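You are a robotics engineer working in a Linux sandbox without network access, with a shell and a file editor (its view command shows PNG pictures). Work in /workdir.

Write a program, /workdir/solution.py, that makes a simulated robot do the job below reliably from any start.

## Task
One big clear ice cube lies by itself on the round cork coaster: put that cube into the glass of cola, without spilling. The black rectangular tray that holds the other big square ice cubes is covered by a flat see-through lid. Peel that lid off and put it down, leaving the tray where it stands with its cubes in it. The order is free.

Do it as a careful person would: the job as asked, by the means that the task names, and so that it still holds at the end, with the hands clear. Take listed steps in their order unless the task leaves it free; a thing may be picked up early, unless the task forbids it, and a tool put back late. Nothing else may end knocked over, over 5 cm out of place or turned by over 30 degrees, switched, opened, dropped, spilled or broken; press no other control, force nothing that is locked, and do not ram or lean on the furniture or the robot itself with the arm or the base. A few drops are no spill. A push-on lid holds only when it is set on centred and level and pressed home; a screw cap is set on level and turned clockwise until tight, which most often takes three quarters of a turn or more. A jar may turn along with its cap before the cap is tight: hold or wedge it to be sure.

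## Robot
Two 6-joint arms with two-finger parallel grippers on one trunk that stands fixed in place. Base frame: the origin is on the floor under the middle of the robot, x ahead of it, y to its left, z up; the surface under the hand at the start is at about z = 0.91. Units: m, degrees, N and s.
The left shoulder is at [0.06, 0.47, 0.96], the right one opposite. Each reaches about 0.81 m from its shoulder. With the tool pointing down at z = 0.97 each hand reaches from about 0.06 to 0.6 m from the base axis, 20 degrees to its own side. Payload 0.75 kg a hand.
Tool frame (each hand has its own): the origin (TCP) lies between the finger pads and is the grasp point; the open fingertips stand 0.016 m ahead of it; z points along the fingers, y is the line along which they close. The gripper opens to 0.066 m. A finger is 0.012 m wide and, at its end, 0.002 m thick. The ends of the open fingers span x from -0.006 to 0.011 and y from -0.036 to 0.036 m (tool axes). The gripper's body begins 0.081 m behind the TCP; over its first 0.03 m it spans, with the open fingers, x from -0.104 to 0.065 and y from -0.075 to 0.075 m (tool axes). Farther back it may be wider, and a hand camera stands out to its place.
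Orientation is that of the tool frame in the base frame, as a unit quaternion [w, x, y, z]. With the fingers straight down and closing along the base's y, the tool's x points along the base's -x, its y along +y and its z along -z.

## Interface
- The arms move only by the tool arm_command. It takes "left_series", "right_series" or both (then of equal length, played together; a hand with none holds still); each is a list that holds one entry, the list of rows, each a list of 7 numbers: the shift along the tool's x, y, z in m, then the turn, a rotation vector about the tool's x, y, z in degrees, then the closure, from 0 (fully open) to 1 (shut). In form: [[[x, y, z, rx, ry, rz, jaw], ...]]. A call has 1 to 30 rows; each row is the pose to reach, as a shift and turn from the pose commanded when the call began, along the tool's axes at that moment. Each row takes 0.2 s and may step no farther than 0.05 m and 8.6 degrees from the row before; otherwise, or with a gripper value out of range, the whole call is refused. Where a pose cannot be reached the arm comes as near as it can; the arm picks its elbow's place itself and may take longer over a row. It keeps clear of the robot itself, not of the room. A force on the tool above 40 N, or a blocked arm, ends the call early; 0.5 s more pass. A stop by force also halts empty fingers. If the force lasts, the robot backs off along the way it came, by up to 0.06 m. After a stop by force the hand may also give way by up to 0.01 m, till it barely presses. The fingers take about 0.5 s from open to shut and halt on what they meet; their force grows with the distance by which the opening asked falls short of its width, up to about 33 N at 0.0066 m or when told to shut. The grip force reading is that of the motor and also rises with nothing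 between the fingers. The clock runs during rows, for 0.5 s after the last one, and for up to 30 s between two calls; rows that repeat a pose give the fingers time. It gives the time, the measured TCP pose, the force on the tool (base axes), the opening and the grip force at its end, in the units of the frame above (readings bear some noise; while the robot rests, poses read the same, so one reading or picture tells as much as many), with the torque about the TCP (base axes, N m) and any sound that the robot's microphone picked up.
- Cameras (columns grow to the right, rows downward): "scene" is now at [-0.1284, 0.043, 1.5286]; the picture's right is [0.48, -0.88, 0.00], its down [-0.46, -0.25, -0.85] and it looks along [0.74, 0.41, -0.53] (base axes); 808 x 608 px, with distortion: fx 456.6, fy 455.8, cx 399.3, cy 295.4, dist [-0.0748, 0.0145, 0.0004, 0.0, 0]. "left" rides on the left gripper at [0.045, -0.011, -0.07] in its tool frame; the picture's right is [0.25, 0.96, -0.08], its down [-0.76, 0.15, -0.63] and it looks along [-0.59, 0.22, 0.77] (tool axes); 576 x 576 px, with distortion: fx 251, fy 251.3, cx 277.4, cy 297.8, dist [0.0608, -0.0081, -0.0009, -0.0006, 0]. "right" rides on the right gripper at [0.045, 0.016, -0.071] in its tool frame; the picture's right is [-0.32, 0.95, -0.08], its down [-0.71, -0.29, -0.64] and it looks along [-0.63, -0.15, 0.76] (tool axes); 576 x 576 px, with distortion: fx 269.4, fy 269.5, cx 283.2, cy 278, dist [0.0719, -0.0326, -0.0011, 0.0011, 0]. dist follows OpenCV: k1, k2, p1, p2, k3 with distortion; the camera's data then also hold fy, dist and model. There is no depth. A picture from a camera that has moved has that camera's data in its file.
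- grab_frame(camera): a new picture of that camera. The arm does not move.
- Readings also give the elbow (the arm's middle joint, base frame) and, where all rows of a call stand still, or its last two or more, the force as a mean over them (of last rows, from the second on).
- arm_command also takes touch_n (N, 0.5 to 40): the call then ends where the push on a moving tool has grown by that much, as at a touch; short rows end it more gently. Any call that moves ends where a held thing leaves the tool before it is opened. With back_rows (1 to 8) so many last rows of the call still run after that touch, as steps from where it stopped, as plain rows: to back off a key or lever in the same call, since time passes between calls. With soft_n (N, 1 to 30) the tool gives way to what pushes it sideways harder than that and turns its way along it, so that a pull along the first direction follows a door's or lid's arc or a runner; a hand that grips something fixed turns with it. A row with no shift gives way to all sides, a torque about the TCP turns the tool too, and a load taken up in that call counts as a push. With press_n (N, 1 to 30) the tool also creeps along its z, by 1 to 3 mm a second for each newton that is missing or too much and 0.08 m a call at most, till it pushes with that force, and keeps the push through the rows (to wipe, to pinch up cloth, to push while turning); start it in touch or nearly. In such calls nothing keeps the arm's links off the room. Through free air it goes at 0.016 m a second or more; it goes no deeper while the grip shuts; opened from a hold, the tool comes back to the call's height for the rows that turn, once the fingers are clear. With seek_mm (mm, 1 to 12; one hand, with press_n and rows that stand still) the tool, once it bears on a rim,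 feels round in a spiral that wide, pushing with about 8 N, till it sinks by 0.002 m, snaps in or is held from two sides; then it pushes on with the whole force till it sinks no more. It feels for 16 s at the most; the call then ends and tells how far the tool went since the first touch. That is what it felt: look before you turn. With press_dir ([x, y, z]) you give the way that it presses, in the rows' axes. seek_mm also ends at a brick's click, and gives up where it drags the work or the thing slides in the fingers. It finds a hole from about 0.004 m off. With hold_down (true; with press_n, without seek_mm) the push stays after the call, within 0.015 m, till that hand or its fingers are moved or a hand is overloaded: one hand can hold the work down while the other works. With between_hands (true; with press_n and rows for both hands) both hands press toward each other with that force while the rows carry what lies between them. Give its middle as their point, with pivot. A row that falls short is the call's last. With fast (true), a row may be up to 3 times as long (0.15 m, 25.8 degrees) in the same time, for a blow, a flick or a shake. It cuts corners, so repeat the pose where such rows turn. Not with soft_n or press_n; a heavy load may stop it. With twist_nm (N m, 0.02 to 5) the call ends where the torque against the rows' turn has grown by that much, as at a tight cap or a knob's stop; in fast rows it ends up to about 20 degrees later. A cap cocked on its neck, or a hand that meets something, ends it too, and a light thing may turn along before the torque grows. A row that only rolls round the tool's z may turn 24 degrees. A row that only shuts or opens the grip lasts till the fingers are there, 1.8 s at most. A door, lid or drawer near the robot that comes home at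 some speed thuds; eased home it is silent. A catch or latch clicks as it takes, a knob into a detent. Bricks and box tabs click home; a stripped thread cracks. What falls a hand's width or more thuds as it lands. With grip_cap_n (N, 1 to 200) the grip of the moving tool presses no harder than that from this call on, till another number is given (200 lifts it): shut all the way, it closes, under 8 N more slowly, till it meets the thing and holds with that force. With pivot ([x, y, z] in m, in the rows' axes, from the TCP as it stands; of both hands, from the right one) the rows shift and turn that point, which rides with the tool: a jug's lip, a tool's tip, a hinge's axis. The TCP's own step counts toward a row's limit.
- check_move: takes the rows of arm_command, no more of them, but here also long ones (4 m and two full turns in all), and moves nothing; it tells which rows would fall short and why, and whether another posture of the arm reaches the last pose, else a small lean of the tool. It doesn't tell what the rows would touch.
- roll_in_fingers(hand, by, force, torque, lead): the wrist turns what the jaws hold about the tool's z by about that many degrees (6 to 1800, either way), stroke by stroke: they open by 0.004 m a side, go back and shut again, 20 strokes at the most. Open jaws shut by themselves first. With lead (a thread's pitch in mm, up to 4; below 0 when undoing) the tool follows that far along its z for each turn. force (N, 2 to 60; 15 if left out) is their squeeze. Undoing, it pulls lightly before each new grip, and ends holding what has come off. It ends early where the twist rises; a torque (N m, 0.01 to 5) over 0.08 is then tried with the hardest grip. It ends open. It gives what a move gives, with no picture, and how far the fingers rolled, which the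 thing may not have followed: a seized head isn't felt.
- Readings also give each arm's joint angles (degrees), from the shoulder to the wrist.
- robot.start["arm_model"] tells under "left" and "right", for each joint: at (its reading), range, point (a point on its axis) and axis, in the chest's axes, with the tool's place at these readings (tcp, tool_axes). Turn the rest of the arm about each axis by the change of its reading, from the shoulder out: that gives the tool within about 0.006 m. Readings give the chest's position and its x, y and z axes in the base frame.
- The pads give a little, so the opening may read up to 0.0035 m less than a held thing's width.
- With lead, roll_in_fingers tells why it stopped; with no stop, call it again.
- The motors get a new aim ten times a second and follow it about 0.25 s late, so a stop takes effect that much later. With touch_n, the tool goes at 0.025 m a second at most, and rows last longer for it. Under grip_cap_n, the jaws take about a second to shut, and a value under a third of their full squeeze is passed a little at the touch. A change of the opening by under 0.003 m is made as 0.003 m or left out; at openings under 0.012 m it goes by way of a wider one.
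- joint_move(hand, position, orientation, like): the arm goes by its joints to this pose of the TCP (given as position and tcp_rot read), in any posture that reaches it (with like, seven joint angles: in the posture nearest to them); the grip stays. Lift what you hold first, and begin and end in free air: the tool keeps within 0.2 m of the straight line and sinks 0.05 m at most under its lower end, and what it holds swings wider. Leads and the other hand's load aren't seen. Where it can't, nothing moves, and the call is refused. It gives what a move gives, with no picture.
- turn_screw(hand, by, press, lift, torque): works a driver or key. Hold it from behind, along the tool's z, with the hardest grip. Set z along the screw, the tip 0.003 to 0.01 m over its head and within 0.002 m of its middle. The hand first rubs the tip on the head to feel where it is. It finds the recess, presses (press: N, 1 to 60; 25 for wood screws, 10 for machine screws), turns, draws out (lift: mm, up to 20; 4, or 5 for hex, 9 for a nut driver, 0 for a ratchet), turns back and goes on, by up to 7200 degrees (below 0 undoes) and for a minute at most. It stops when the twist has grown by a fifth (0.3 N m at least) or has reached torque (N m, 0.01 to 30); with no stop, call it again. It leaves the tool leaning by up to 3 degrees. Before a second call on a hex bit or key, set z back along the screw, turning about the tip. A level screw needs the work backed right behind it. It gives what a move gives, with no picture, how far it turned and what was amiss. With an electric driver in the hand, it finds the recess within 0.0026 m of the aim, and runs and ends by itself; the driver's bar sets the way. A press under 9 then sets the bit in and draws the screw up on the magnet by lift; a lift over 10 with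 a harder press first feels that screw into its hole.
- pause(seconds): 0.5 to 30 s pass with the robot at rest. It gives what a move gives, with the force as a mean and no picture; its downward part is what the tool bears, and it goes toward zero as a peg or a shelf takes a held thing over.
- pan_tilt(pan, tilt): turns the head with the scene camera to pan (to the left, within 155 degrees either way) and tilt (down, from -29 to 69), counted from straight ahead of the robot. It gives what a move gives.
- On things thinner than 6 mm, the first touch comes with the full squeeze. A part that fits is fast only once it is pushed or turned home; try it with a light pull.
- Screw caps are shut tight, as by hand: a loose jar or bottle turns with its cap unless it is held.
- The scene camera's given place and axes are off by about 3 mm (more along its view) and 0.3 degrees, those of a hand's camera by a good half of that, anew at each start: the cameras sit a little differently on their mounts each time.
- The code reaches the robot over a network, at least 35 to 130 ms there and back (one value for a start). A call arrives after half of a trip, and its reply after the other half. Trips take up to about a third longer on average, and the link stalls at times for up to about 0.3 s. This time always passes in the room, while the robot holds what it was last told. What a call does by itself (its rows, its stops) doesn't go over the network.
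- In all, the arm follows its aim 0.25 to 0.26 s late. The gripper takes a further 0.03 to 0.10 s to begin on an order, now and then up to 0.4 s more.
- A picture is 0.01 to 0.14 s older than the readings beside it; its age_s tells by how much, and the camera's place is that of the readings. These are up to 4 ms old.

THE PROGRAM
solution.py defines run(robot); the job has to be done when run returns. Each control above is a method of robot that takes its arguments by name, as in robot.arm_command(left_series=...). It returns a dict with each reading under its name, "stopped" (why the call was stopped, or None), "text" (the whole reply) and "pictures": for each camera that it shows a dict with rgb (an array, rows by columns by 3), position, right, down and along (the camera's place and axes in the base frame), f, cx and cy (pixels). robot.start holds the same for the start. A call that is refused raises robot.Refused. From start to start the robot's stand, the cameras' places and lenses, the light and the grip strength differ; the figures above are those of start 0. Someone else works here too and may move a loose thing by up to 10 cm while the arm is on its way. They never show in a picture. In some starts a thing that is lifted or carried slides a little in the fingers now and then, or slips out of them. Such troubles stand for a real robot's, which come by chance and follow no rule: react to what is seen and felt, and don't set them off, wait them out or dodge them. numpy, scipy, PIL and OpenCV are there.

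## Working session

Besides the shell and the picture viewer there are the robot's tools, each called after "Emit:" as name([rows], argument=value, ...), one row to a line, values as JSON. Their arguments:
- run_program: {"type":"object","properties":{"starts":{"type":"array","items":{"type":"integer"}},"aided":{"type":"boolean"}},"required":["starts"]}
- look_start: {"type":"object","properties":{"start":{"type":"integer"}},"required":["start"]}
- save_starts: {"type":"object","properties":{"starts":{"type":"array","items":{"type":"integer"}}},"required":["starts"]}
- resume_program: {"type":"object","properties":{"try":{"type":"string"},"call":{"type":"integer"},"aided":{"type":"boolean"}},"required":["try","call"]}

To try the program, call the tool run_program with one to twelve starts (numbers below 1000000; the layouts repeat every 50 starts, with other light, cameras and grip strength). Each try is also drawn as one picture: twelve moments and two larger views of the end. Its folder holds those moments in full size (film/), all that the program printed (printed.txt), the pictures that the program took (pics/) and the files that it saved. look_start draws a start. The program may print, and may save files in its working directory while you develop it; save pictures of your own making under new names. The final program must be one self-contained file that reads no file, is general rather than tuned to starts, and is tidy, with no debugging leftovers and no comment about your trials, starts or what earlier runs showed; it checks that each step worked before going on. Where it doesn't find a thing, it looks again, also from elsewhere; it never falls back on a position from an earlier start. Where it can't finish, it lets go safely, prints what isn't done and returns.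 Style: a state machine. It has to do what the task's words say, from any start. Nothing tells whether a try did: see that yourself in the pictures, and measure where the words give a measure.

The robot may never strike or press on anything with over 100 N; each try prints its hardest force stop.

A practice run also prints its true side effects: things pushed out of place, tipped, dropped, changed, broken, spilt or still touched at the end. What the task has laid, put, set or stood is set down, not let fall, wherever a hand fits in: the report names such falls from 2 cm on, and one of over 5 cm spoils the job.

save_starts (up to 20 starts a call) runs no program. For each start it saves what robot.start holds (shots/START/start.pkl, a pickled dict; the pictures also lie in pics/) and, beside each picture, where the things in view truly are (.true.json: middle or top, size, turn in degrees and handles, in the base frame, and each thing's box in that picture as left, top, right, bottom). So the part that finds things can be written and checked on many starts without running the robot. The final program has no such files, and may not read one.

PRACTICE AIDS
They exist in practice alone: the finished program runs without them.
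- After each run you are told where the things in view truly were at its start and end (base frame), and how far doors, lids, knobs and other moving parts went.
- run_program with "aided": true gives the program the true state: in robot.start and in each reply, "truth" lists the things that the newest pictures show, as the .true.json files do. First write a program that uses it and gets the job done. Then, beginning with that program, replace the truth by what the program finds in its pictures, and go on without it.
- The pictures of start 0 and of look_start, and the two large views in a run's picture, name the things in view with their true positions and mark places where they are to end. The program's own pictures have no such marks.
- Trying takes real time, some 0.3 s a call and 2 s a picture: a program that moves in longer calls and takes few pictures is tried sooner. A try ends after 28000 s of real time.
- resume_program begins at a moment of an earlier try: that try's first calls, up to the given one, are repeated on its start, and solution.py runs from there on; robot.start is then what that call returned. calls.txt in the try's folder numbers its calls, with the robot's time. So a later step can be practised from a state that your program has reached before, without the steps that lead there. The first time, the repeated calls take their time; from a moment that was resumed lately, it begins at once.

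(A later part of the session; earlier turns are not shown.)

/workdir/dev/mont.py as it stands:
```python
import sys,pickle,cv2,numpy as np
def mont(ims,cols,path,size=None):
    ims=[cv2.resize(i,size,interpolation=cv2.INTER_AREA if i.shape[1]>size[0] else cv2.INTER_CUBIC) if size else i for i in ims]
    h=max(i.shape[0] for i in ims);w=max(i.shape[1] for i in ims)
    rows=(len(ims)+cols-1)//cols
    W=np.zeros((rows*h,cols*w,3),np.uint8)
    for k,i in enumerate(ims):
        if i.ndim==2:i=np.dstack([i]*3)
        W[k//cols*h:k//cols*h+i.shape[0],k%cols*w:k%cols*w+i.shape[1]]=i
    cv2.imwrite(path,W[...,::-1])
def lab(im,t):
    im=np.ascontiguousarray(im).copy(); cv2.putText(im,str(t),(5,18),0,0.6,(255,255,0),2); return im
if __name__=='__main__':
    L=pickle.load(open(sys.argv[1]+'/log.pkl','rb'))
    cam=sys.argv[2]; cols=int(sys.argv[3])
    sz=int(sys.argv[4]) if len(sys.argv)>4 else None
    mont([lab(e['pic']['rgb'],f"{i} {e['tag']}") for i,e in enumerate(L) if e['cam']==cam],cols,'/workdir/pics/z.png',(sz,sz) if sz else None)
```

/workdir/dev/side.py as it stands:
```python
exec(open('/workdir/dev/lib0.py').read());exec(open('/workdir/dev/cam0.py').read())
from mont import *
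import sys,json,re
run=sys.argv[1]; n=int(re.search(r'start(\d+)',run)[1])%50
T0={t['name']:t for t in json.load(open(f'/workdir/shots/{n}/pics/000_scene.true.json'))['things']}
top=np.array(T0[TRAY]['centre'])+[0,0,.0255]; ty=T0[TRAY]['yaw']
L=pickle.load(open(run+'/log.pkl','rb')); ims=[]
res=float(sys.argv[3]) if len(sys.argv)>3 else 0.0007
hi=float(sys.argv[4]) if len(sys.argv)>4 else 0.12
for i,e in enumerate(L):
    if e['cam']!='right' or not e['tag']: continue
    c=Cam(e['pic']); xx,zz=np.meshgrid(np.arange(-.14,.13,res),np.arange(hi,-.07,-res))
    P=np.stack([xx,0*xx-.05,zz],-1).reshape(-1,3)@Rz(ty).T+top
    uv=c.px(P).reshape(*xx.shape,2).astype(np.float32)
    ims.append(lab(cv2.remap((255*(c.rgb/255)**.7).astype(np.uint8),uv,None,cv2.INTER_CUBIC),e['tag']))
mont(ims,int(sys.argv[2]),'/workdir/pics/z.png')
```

```bash
cd /workdir/dev; R=$(ls -d ../runs/* | tail -1); head -12 $R/printed.txt; python3 side.py $R 4
```

```text
caught off [-0.004  0.    -0.001] [-85.  -1.  10.] 0.0299 tray [  5.   1. -25.] -1.0 0 lid [5. 1. 7.] -1.0 0 [-4. 18.]
in [-67.  -1.   8.] 0.0299 tray [  5.   1. -25.] -1.0 0 lid [ 6.  1. 10.] -1.0 0 [-4. 25.]
shut [-65.   0.  13.] 0.0022 tray [  2.   2. -25.] -1.0 0 lid [ 5.  2. 14.] -1.0 0 [-4. 31.]
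arc35 [-57.  -0.  29.] 0.0018 tray [  2.   2. -24.] -1.0 1 lid [ 5.  2. 21.] -1.0 1 [-4. 46.]
arc50 [-49.   0.  40.] 0.0018 tray [  2.   3. -25.] -2.0 0 lid [ 6.  3. 27.] -2.0 2 [-5. 59.]
arc65 [-37.   2.  48.] 0.0018 tray [  2.   3. -25.] -2.0 0 lid [ 6.  3. 31.] -2.0 1 [-5. 67.]
arc80 [-22.   2.  52.] 0.0018 tray [  2.   3. -25.] -2.0 0 lid [ 6.  3. 33.] -2.0 2 [-6. 73.]
arc90 [-14.   2.  53.] 0.0018 tray [  2.   3. -25.] -2.0 0 lid [ 6.  3. 34.] -2.0 2 [-6. 75.]
up [-13.   1.  56.] 0.0018 tray [  2.   3. -25.] -2.0 0 lid [12.  3. 31.] -2.0 9 [-14.  77.]
up [-13.   2.  59.] 0.0018 tray [  2.   3. -25.] -2.0 0 lid [14.  3. 31.] -2.0 13 [-17.  79.]
up [-13.   1.  62.] 0.0018 tray [  2.   3. -25.] -2.0 0 lid [14.  3. 31.] -2.0 14 [-18.  83.]
up [-13.   1.  64.] 0.0018 tray [  2.   3. -25.] -3.0 0 lid [14.  3. 31.] -2.0 16 [-20.  85.]
```

View /workdir/pics/z.png

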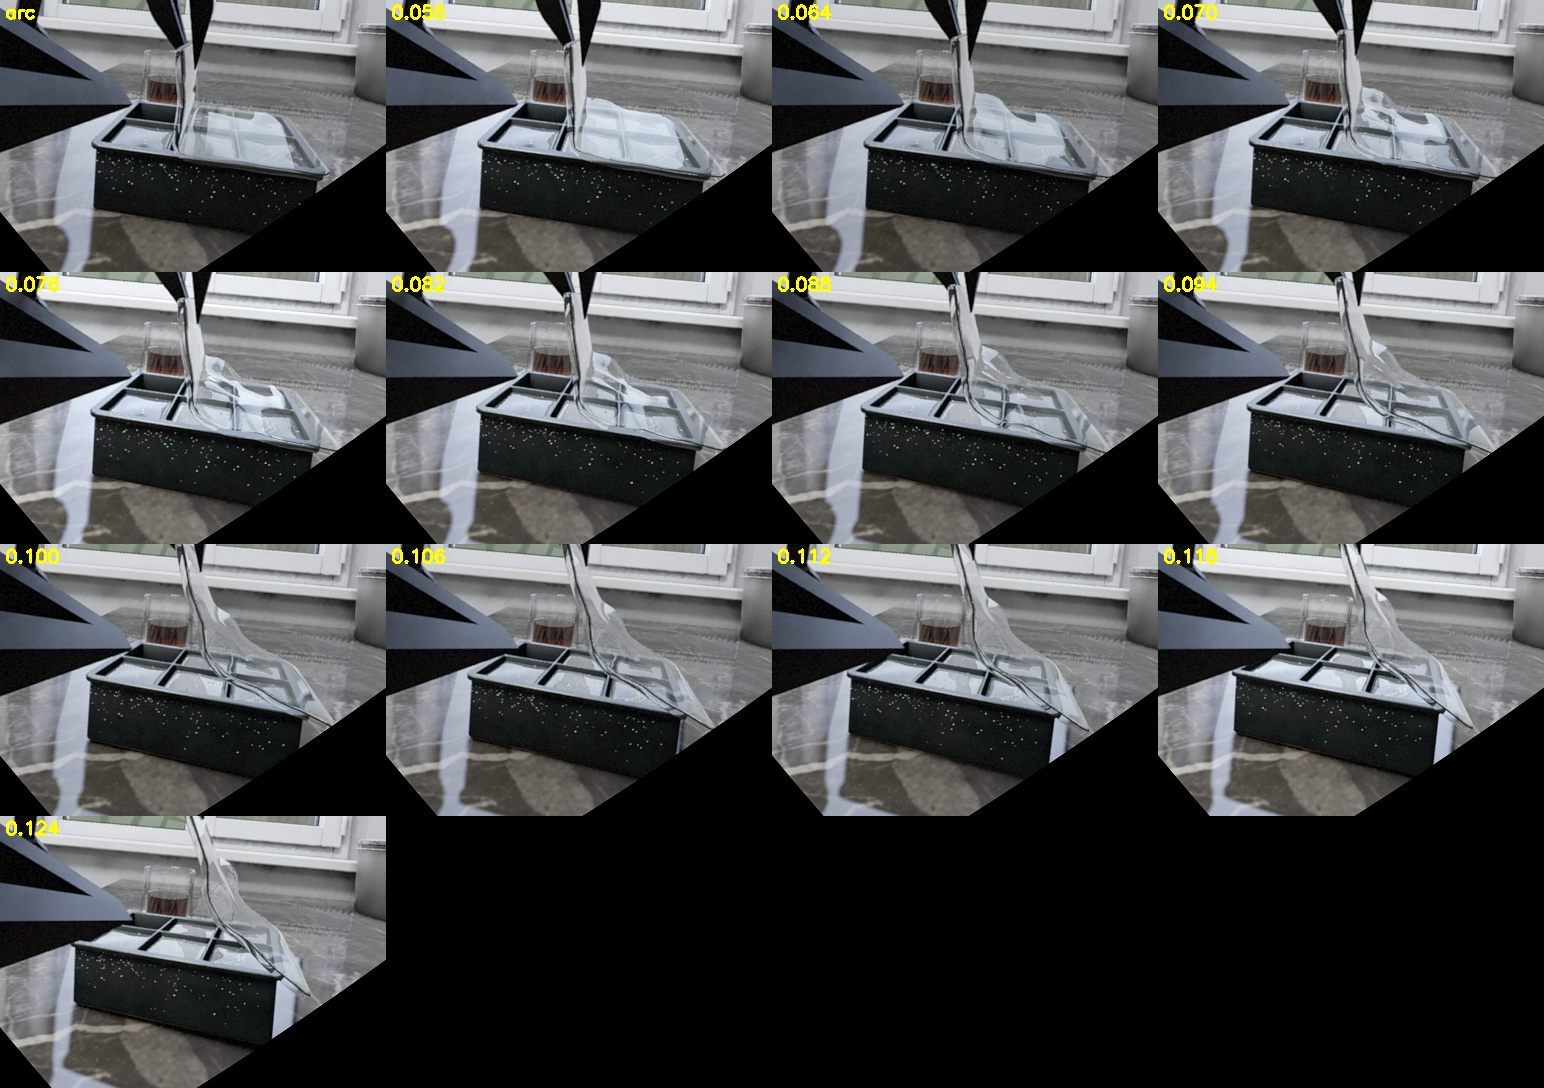

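```bash
cd /workdir && ls && ls src dev runs && cat src/00_head.py src/10_geom.py src/20_arm.py
```

```text
dev
pics
runs
shots
solution.py
src
start0
summ.py
dev:
arm1.py
b.sh
cam0.py
crop.py
devx.py
e1.py
e10.py
e11.py
e2.py
e3.py
e4.py
e5.py
e6.py
e7.py
e8.py
e9.py
kin0.py
lib0.py
lidx.py
mont.py
side.py
t1.py
t2.py
t3.py
t4.py
t5.py

runs:
003_start0
004_start0
004_start5
005_start0
005_start5
006_start0
007_start0
008_start5
009_start5
010_start5
011_start5
012_start1
012_start2
012_start3
013_start5

src:
00_head.py
10_geom.py
20_arm.py
"""Puts the ice cube from the coaster into the cola and peels the lid off the ice tray."""
import cv2
import numpy as np
from scipy import ndimage
from scipy.spatial.transform import Rotation


# ---------------------------------------------------------------- geometry

UP = np.array([0.0, 0.0, 1.0])


def vec(*values):
    return np.array(values, float)


def unit(v):
    return v / (np.linalg.norm(v, axis=-1, keepdims=True) + 1e-12)


def turn(rotvec):
    """Rotation matrix of a rotation vector in radians."""
    return cv2.Rodrigues(np.array(rotvec, float).reshape(3, 1))[0]


def rotvec_of(matrix):
    return Rotation.from_matrix(matrix).as_rotvec()


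def rot_z(degrees):
    return turn([0, 0, np.radians(degrees)])


def orthonormal(matrix):
    u, _, vt = np.linalg.svd(np.array(matrix, float))
    return u @ vt


def heading(v):
    return float(np.degrees(np.arctan2(v[1], v[0])))


def wrap(angle, period):
    return (angle + period / 2) % period - period / 2


def tool_axes(yaw, lean=0.0, roll=0.0):
    """Fingers down, then rolled about themselves, then swung out by lean toward the heading yaw."""
    return rot_z(yaw) @ turn([0, -np.radians(lean), 0]) @ np.diag([-1.0, 1.0, -1.0]) @ rot_z(roll)


class Pose:
    """A rigid placement; a @ b places b, a pose or points, in the frame a."""

    def __init__(self, p=(0, 0, 0), R=None):
        self.p = np.array(p, float)
        self.R = np.eye(3) if R is None else R

    def __matmul__(self, other):
        if isinstance(other, Pose):
            return Pose(self.p + self.R @ other.p, self.R @ other.R)
        return np.asarray(other, float) @ self.R.T + self.p

    def inv(self):
        return Pose(-self.R.T @ self.p, self.R.T)

    def shifted(self, by):
        return Pose(self.p + by, self.R)

    def toward(self, other, share):
        return Pose(self.p + share * (other.p - self.p), turn(share * rotvec_of(other.R @ self.R.T)) @ self.R)

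    def distance(self, other):
        """Metres and degrees between two poses."""
        return np.linalg.norm(other.p - self.p), np.degrees(np.linalg.norm(rotvec_of(other.R @ self.R.T)))


# ---------------------------------------------------------------- the arm

class Setback(Exception):
    """A step did not work."""


class Chain:
    """Kinematics of one arm, from the robot's own model."""

    def __init__(self, start, hand):
        model = start["arm_model"][hand]
        chest = Pose(start["chest position"], np.array(start["chest axes"], float).T)
        self.joints = [i for i, (low, high) in enumerate(model["range"]) if high > low]
        self.rest = np.radians(model["at"])[self.joints]
        self.limits = np.radians(model["range"])[self.joints]
        self.points = chest @ np.array(model["point"])[self.joints]
        self.axes = unit(np.array(model["axis"])[self.joints] @ chest.R.T)
        self.tool = chest @ Pose(model["tcp"], orthonormal(np.array(model["tool_axes"]).T))
        self.shoulder = self.points[1]

    def frames(self, q):
        """The tool's pose and each joint's point and axis."""
        link, points, axes = Pose(), [], []
        for axis, point, angle in zip(self.axes, self.points, q - self.rest):
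            points.append(link @ point)
            axes.append(link.R @ axis)
            R = turn(axis * angle)
            link = link @ Pose(point - R @ point, R)
        return link @ self.tool, np.array(points), np.array(axes)

    def pose(self, q):
        return self.frames(q)[0]

    def solve(self, goal, q, margin=4.0):
        """Joint angles near q that reach the goal with some degrees to spare, or None."""
        q = np.array(q, float)
        for _ in range(40):
            tool, points, axes = self.frames(q)
            miss = np.r_[goal.p - tool.p, rotvec_of(goal.R @ tool.R.T)]
            if np.abs(miss).max() < 2e-5:
                room = np.minimum(q - self.limits[:, 0], self.limits[:, 1] - q)
                return q if np.degrees(room.min()) >= margin else None
            J = np.r_[np.cross(axes, tool.p - points).T, axes.T]
            step = np.linalg.solve(J.T @ J + 1e-6 * np.eye(6), J.T @ miss)
            q += step * min(1.0, 0.4 / np.abs(step).max())
        return None


class Arm:
    """Moves one hand along straight lines, leading each joint by its sag and friction."""

    def __init__(self, robot, hand):
        self.robot, self.hand = robot, hand
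        self.chain = Chain(robot.start, hand)
        self.reading = robot.start
        self.opening = min(self.gap, MAX_GAP)
        self.forget_commands()

    @property
    def pose(self):
        w, x, y, z = self.reading[self.hand + "_tcp_rot"]
        return Pose(self.reading[self.hand + "_position"], Rotation.from_quat([x, y, z, w]).as_matrix())

    @property
    def gap(self):
        return self.reading[self.hand + "_finger_gap"]

    @property
    def angles(self):
        coarse = np.radians(self.reading[self.hand + "_joint angles"])[self.chain.joints]
        fine = self.chain.solve(self.pose, coarse, margin=-5)
        return fine if fine is not None and np.abs(fine - coarse).max() < 0.02 else coarse

    @property
    def aim(self):
        return self.chain.pose(self.q)

    def forget_commands(self):
        self.q = self.angles
        self.commanded = self.pose
        self.slack = np.zeros(6)
        self.trim = np.zeros(6)

    def lead(self, q, slack):
        """How far the command has to be ahead of the joints; slack is -1..1 within their friction."""
        points = self.chain.frames(q)[1]
        load = (points[2] - points[1]) @ unit((points[4] - points[1]) * [1, 1, 0])
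        sag = vec(0, -0.82 - 3.3 * load, -0.45, 0, 0, 0)
        friction = vec(0.15, 0.8 + 2.2 * load, 0.42, 0.13, 0.22, 0.15)
        return np.radians(sag + friction * slack)

    def plan(self, goals, step=0.025, q=None):
        """Joint angles row by row through the goals, or None where the arm cannot follow."""
        q = self.q if q is None else q
        here, path = self.chain.pose(q), []
        for goal in goals:
            metres, degrees = here.distance(goal)
            count = int(max(1, np.ceil(metres / step), np.ceil(degrees / 5)))
            for i in range(1, count + 1):
                nxt = self.chain.solve(here.toward(goal, i / count), q)
                if nxt is None or np.abs(nxt - q).max() > 1.0:
                    return None
                parts = int(max(1, np.ceil(np.abs(nxt - q).max() / 0.14)))
                path += [q + (nxt - q) * k / parts for k in range(1, parts + 1)]
                q = nxt
            here = goal
        return path

    def follow(self, path, opening=None, rest=2, **options):
        """Runs a path of joint angles; opening is one gap or one for each row."""
        gaps = np.broadcast_to(self.opening if opening is None else opening, len(path))
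        path, gaps = list(path) + [path[-1]] * rest, list(gaps) + [gaps[-1]] * rest
        rows, last = [], self.commanded
        for i, q in enumerate(path):
            ahead = path[min(i + 1, len(path) - 1)] - self.q
            self.slack = np.clip(self.slack + np.degrees(ahead) / 0.2, -1, 1)
            self.q = q
            pose = self.chain.pose(q + self.trim + self.lead(q, self.slack))
            metres, degrees = last.distance(pose)
            parts = int(max(1, np.ceil(metres / 0.048), np.ceil(degrees / 7.5)))
            rows += [(last.toward(pose, k / parts), gaps[i]) for k in range(1, parts + 1)]
            last = pose
        while rows:
            count = min(30, len(rows))
            while count > 1 and max(self.commanded.distance(pose)[1] for pose, _ in rows[:count]) > 80:
                count -= 1
            self.send(rows[:count], **options)
            rows = rows[count:]

    def send(self, rows, **options):
        origin, series = self.commanded.inv(), []
        for pose, gap in rows:
            step = origin @ pose
            closure = np.clip(1 - gap / MAX_GAP, 0, 1)
            series.append([float(v) for v in (*step.p, *np.degrees(rotvec_of(step.R)), closure)])
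        self.reading = self.robot.arm_command(**{self.hand + "_series": [series]}, **options)
        self.commanded, self.opening = rows[-1]
        metres, degrees = self.pose.distance(self.commanded)
        if self.reading["stopped"] or metres > 0.07 or degrees > 12:
            self.forget_commands()
            raise Setback(f"the {self.hand} arm was stopped: {self.reading['stopped'] or 'it fell short'}")

    def move(self, *goals, step=0.025, **options):
        path = self.plan(goals, step)
        if path is None:
            raise Setback(f"the {self.hand} arm cannot reach {goals[-1].p.round(3)}")
        self.follow(path, **options)

    def jump(self, goal, q):
        """Goes by the joints, through free air, to a pose in the posture q."""
        commanded = self.chain.pose(q + self.lead(q, 0))
        x, y, z, w = (float(v) for v in Rotation.from_matrix(commanded.R).as_quat())
        like = np.zeros(len(self.reading[self.hand + "_joint angles"]))
        like[self.chain.joints] = np.degrees(q)
        self.reading = self.robot.joint_move(hand=self.hand, position=commanded.p.tolist(),
                                             orientation=[w, x, y, z], like=like.tolist())
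        self.forget_commands()
        if self.reading["stopped"]:
            raise Setback(f"the {self.hand} arm was stopped: {self.reading['stopped']}")
        self.commanded = commanded
        self.slack = np.clip((q - self.q) / (self.lead(q, 1) - self.lead(q, 0)), -1, 1)

    def grip(self, opening, rows=4, **options):
        self.send([(self.commanded, opening)] * rows, **options)
```

```bash
cd /workdir && cat dev/devx.py dev/lidx.py dev/e11.py dev/b.sh dev/side.py dev/crop.py dev/mont.py dev/cam0.py
```

```text
import pickle, os, re, json
np.set_printoptions(precision=4, suppress=True, linewidth=160)
MAX_GAP=0.066
T_CUBE='big ice cube in the cola';T_GLASS='glass of cola';T_TRAY='big-cube ice tray';T_LID='lid of the big-cube ice tray'
class Spy:
    """wraps robot, logs pictures and truth"""
    def __init__(s,robot):
        s.r=robot; s.start=robot.start; s.Refused=robot.Refused; s.log=[]; s.truth={}; s.last=robot.start; s.tag=''
        s.note(robot.start); s.n=int(re.search(r'start(\d+)',os.getcwd())[1]); s.T0=dict(s.truth)
    def note(s,rep):
        for t in rep.get('truth') or []: s.truth[t['name']]=t
        if 'left_position' in rep: s.last=rep
        for cam,pic in rep.get('pictures',{}).items():
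            s.log.append(dict(tag=s.tag,cam=cam,pic=pic,read={k:v for k,v in s.last.items() if k not in('pictures','truth','text')},truth=dict(s.truth)))
        return rep
    def __getattr__(s,name):
        f=getattr(s.r,name)
        return lambda **kw: s.note(f(**kw))
    def shot(s,cam,tag=''):
        s.tag=tag; return s.grab_frame(camera=cam)
    def save(s): pickle.dump(s.log,open('log.pkl','wb'))
class X:
    def __init__(s,robot):
        s.r=Spy(robot); s.a=Arm(s.r,'left'); s.b=Arm(s.r,'right'); s.T=s.r.truth
        t=s.T[T_TRAY]; s.ty=t['yaw']; s.F=Pose(np.array(t['centre'])+[0,0,.0255],rot_z(s.ty))
        s.a.jump(None,s.a.q); s.off=np.zeros(3)
    def tip(s): return s.F.inv()@(s.a.pose@[0,-s.a.gap/2,0.016])-s.off
    def loc(s,n):
        t=s.T[n]; return (s.F.inv()@t['centre']*1000).round(0),t['yaw']-s.ty,t['tilt'],((np.array(t['foot_top_z'])-s.F.p[2])*1000).round()
    def say(s,t): print(t,(s.tip()*1000).round(),s.a.gap,'tray',*s.loc(T_TRAY)[:3],'lid',*s.loc(T_LID))
    def at(s,x,z,lean,g,y=0,yaw=0,roll=0):
        R=tool_axes(yaw,lean,90+roll); return s.F@Pose(vec(x,y,z)+s.off-R@[0,-g/2,.016],R)
    def to(s,x,z,lean,g,y=0,yaw=0,roll=0,**kw): s.a.move(s.at(x,z,lean,g,y,yaw,roll),opening=g,**kw)
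    def observer(s):
        s.b.move(s.F@Pose((-0.03,-0.25,0.16),tool_axes(70,60,0)),s.F@Pose((-0.01,-0.15,0.10),tool_axes(75,65,-45)))
    def side(s,tag): s.r.shot('right',tag)
    def catch(s,g=0.03,L=55):
        s.to(-.14,.08,L,g); s.to(-.115,-.015,L,g)
        for x in np.arange(-0.106,-0.04,0.003):
            s.to(x,-.015,L,g)
            if s.loc(T_TRAY)[0][0]>0.5: break
        s.off[0]=x-(-.079+s.loc(T_TRAY)[0][0]/1000); x=-.0805+s.loc(T_TRAY)[0][0]/1000
        for z in np.arange(-.012,.04,.003):
            s.to(x,z,L,g,step=.0015)
            if s.loc(T_LID)[3][1]>13: break
        s.off[2]=z-(s.loc(T_LID)[3][1]/1000-.008)
        s.off[0]+=s.loc(T_TRAY)[0][0]/1000
        s.say(f'caught off {s.off}')
def run(robot):
    s=X(robot); a=s.a
    try:
        s.observer(); s.catch()
        s.to(-.067,.010,55,.03,step=.003); s.say('in')
        s.to(-.066,.016,55,0,rest=4); s.say('shut')
        h=vec(-.013,0); r=0.055
        for th in (35,50,65,80,90):
            t=np.radians(th); s.to(h[0]-r*np.cos(t),h[1]+r*np.sin(t),max(15,90-th),0,step=.004); s.say(f'arc{th}')
        s.side('arc')
        for z in np.arange(.058,.125,.003):
            s.to(-.013,z,15+max(0,z-.07)*300,0,step=.001); s.say('up')
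            if round(z*1000)%2==0: s.side(f'{z:.3f}')
    finally: s.r.save()
cd /workdir; cat src/00_head.py dev/devx.py src/10_geom.py src/20_arm.py dev/lidx.py dev/$1 > solution.py
exec(open('/workdir/dev/lib0.py').read());exec(open('/workdir/dev/cam0.py').read())
from mont import *
import sys,json,re
run=sys.argv[1]; n=int(re.search(r'start(\d+)',run)[1])%50
T0={t['name']:t for t in json.load(open(f'/workdir/shots/{n}/pics/000_scene.true.json'))['things']}
top=np.array(T0[TRAY]['centre'])+[0,0,.0255]; ty=T0[TRAY]['yaw']
L=pickle.load(open(run+'/log.pkl','rb')); ims=[]
res=float(sys.argv[3]) if len(sys.argv)>3 else 0.0007
hi=float(sys.argv[4]) if len(sys.argv)>4 else 0.12
for i,e in enumerate(L):
    if e['cam']!='right' or not e['tag']: continue
    c=Cam(e['pic']); xx,zz=np.meshgrid(np.arange(-.14,.13,res),np.arange(hi,-.07,-res))
    P=np.stack([xx,0*xx-.05,zz],-1).reshape(-1,3)@Rz(ty).T+top
    uv=c.px(P).reshape(*xx.shape,2).astype(np.float32)
    ims.append(lab(cv2.remap((255*(c.rgb/255)**.7).astype(np.uint8),uv,None,cv2.INTER_CUBIC),e['tag']))
mont(ims,int(sys.argv[2]),'/workdir/pics/z.png')
import sys,pickle,cv2,numpy as np
from mont import *
L=pickle.load(open(sys.argv[1]+'/log.pkl','rb'))
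x,y,w,sz,cols=map(int,sys.argv[2:7])
idx=[int(i) for i in sys.argv[7].split(',')] if len(sys.argv)>7 else range(len(L))
mont([lab(cv2.resize((255*((L[i]['pic']['rgb'][y:y+w,x:x+w] if L[i]['cam']!='scene' else L[i]['pic']['rgb'][150:550,220:620])/255)**.7).astype(np.uint8),(sz,sz),interpolation=cv2.INTER_CUBIC),f"{i} {L[i]['tag']}") for i in idx],cols,'/workdir/pics/z.png')
import sys,pickle,cv2,numpy as np
def mont(ims,cols,path,size=None):
    ims=[cv2.resize(i,size,interpolation=cv2.INTER_AREA if i.shape[1]>size[0] else cv2.INTER_CUBIC) if size else i for i in ims]
    h=max(i.shape[0] for i in ims);w=max(i.shape[1] for i in ims)
    rows=(len(ims)+cols-1)//cols
    W=np.zeros((rows*h,cols*w,3),np.uint8)
    for k,i in enumerate(ims):
        if i.ndim==2:i=np.dstack([i]*3)
        W[k//cols*h:k//cols*h+i.shape[0],k%cols*w:k%cols*w+i.shape[1]]=i
    cv2.imwrite(path,W[...,::-1])
def lab(im,t):
    im=np.ascontiguousarray(im).copy(); cv2.putText(im,str(t),(5,18),0,0.6,(255,255,0),2); return im
if __name__=='__main__':
    L=pickle.load(open(sys.argv[1]+'/log.pkl','rb'))
    cam=sys.argv[2]; cols=int(sys.argv[3])
    sz=int(sys.argv[4]) if len(sys.argv)>4 else None
    mont([lab(e['pic']['rgb'],f"{i} {e['tag']}") for i,e in enumerate(L) if e['cam']==cam],cols,'/workdir/pics/z.png',(sz,sz) if sz else None)
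class Cam:
    def __init__(s,pic):
        s.rgb=pic['rgb']; s.p=np.array(pic['position'],float)
        R=np.array([pic['right'],pic['down'],pic['along']],float).T
        u,_,vt=np.linalg.svd(R); s.R=u@vt
        s.K=np.array([[pic['f'],0,pic['cx']],[0,pic.get('fy',pic['f']),pic['cy']],[0,0,1.]]); s.d=np.array(pic.get('dist',np.zeros(5)),float)
    def px(s,P):
        c=(np.asarray(P,float).reshape(-1,3)-s.p)@s.R
        return cv2.projectPoints(c,np.zeros(3),np.zeros(3),s.K,s.d)[0].reshape(-1,2)
    def rays(s,uv):
        n=cv2.undistortPoints(np.asarray(uv,float).reshape(-1,1,2),s.K,s.d).reshape(-1,2)
        return np.c_[n,np.ones(len(n))]@s.R.T
    def on(s,uv,z):
        r=s.rays(uv); return s.p+r*((z-s.p[2])/r[:,2])[:,None]
def boxedges(c,size,R):
    h=np.array(size)/2; E=[]
    for ax in range(3):
        for a in(-1,1):
            for b in(-1,1):
                p=np.zeros((12,3)); p[:,ax]=np.linspace(-1,1,12); p[:,(ax+1)%3]=a; p[:,(ax+2)%3]=b
                E.append(np.array(c)+(p*h)@R.T)
    return E
def ring(c,r,n=60):
    t=np.linspace(0,2*np.pi,n); return np.array(c)+r*np.c_[np.cos(t),np.sin(t),0*t]
def draw(im,cam,curves,col,k=1,o=(0,0)):
    for P in curves:
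        if (((P-cam.p)@cam.R[:,2])/np.linalg.norm(P-cam.p,axis=1)).min()<0.4: continue
        cv2.polylines(im,[np.round(((cam.px(P)-o+.5)*k-.5)*16).astype(np.int32)],False,col,1,cv2.LINE_AA,4)
```

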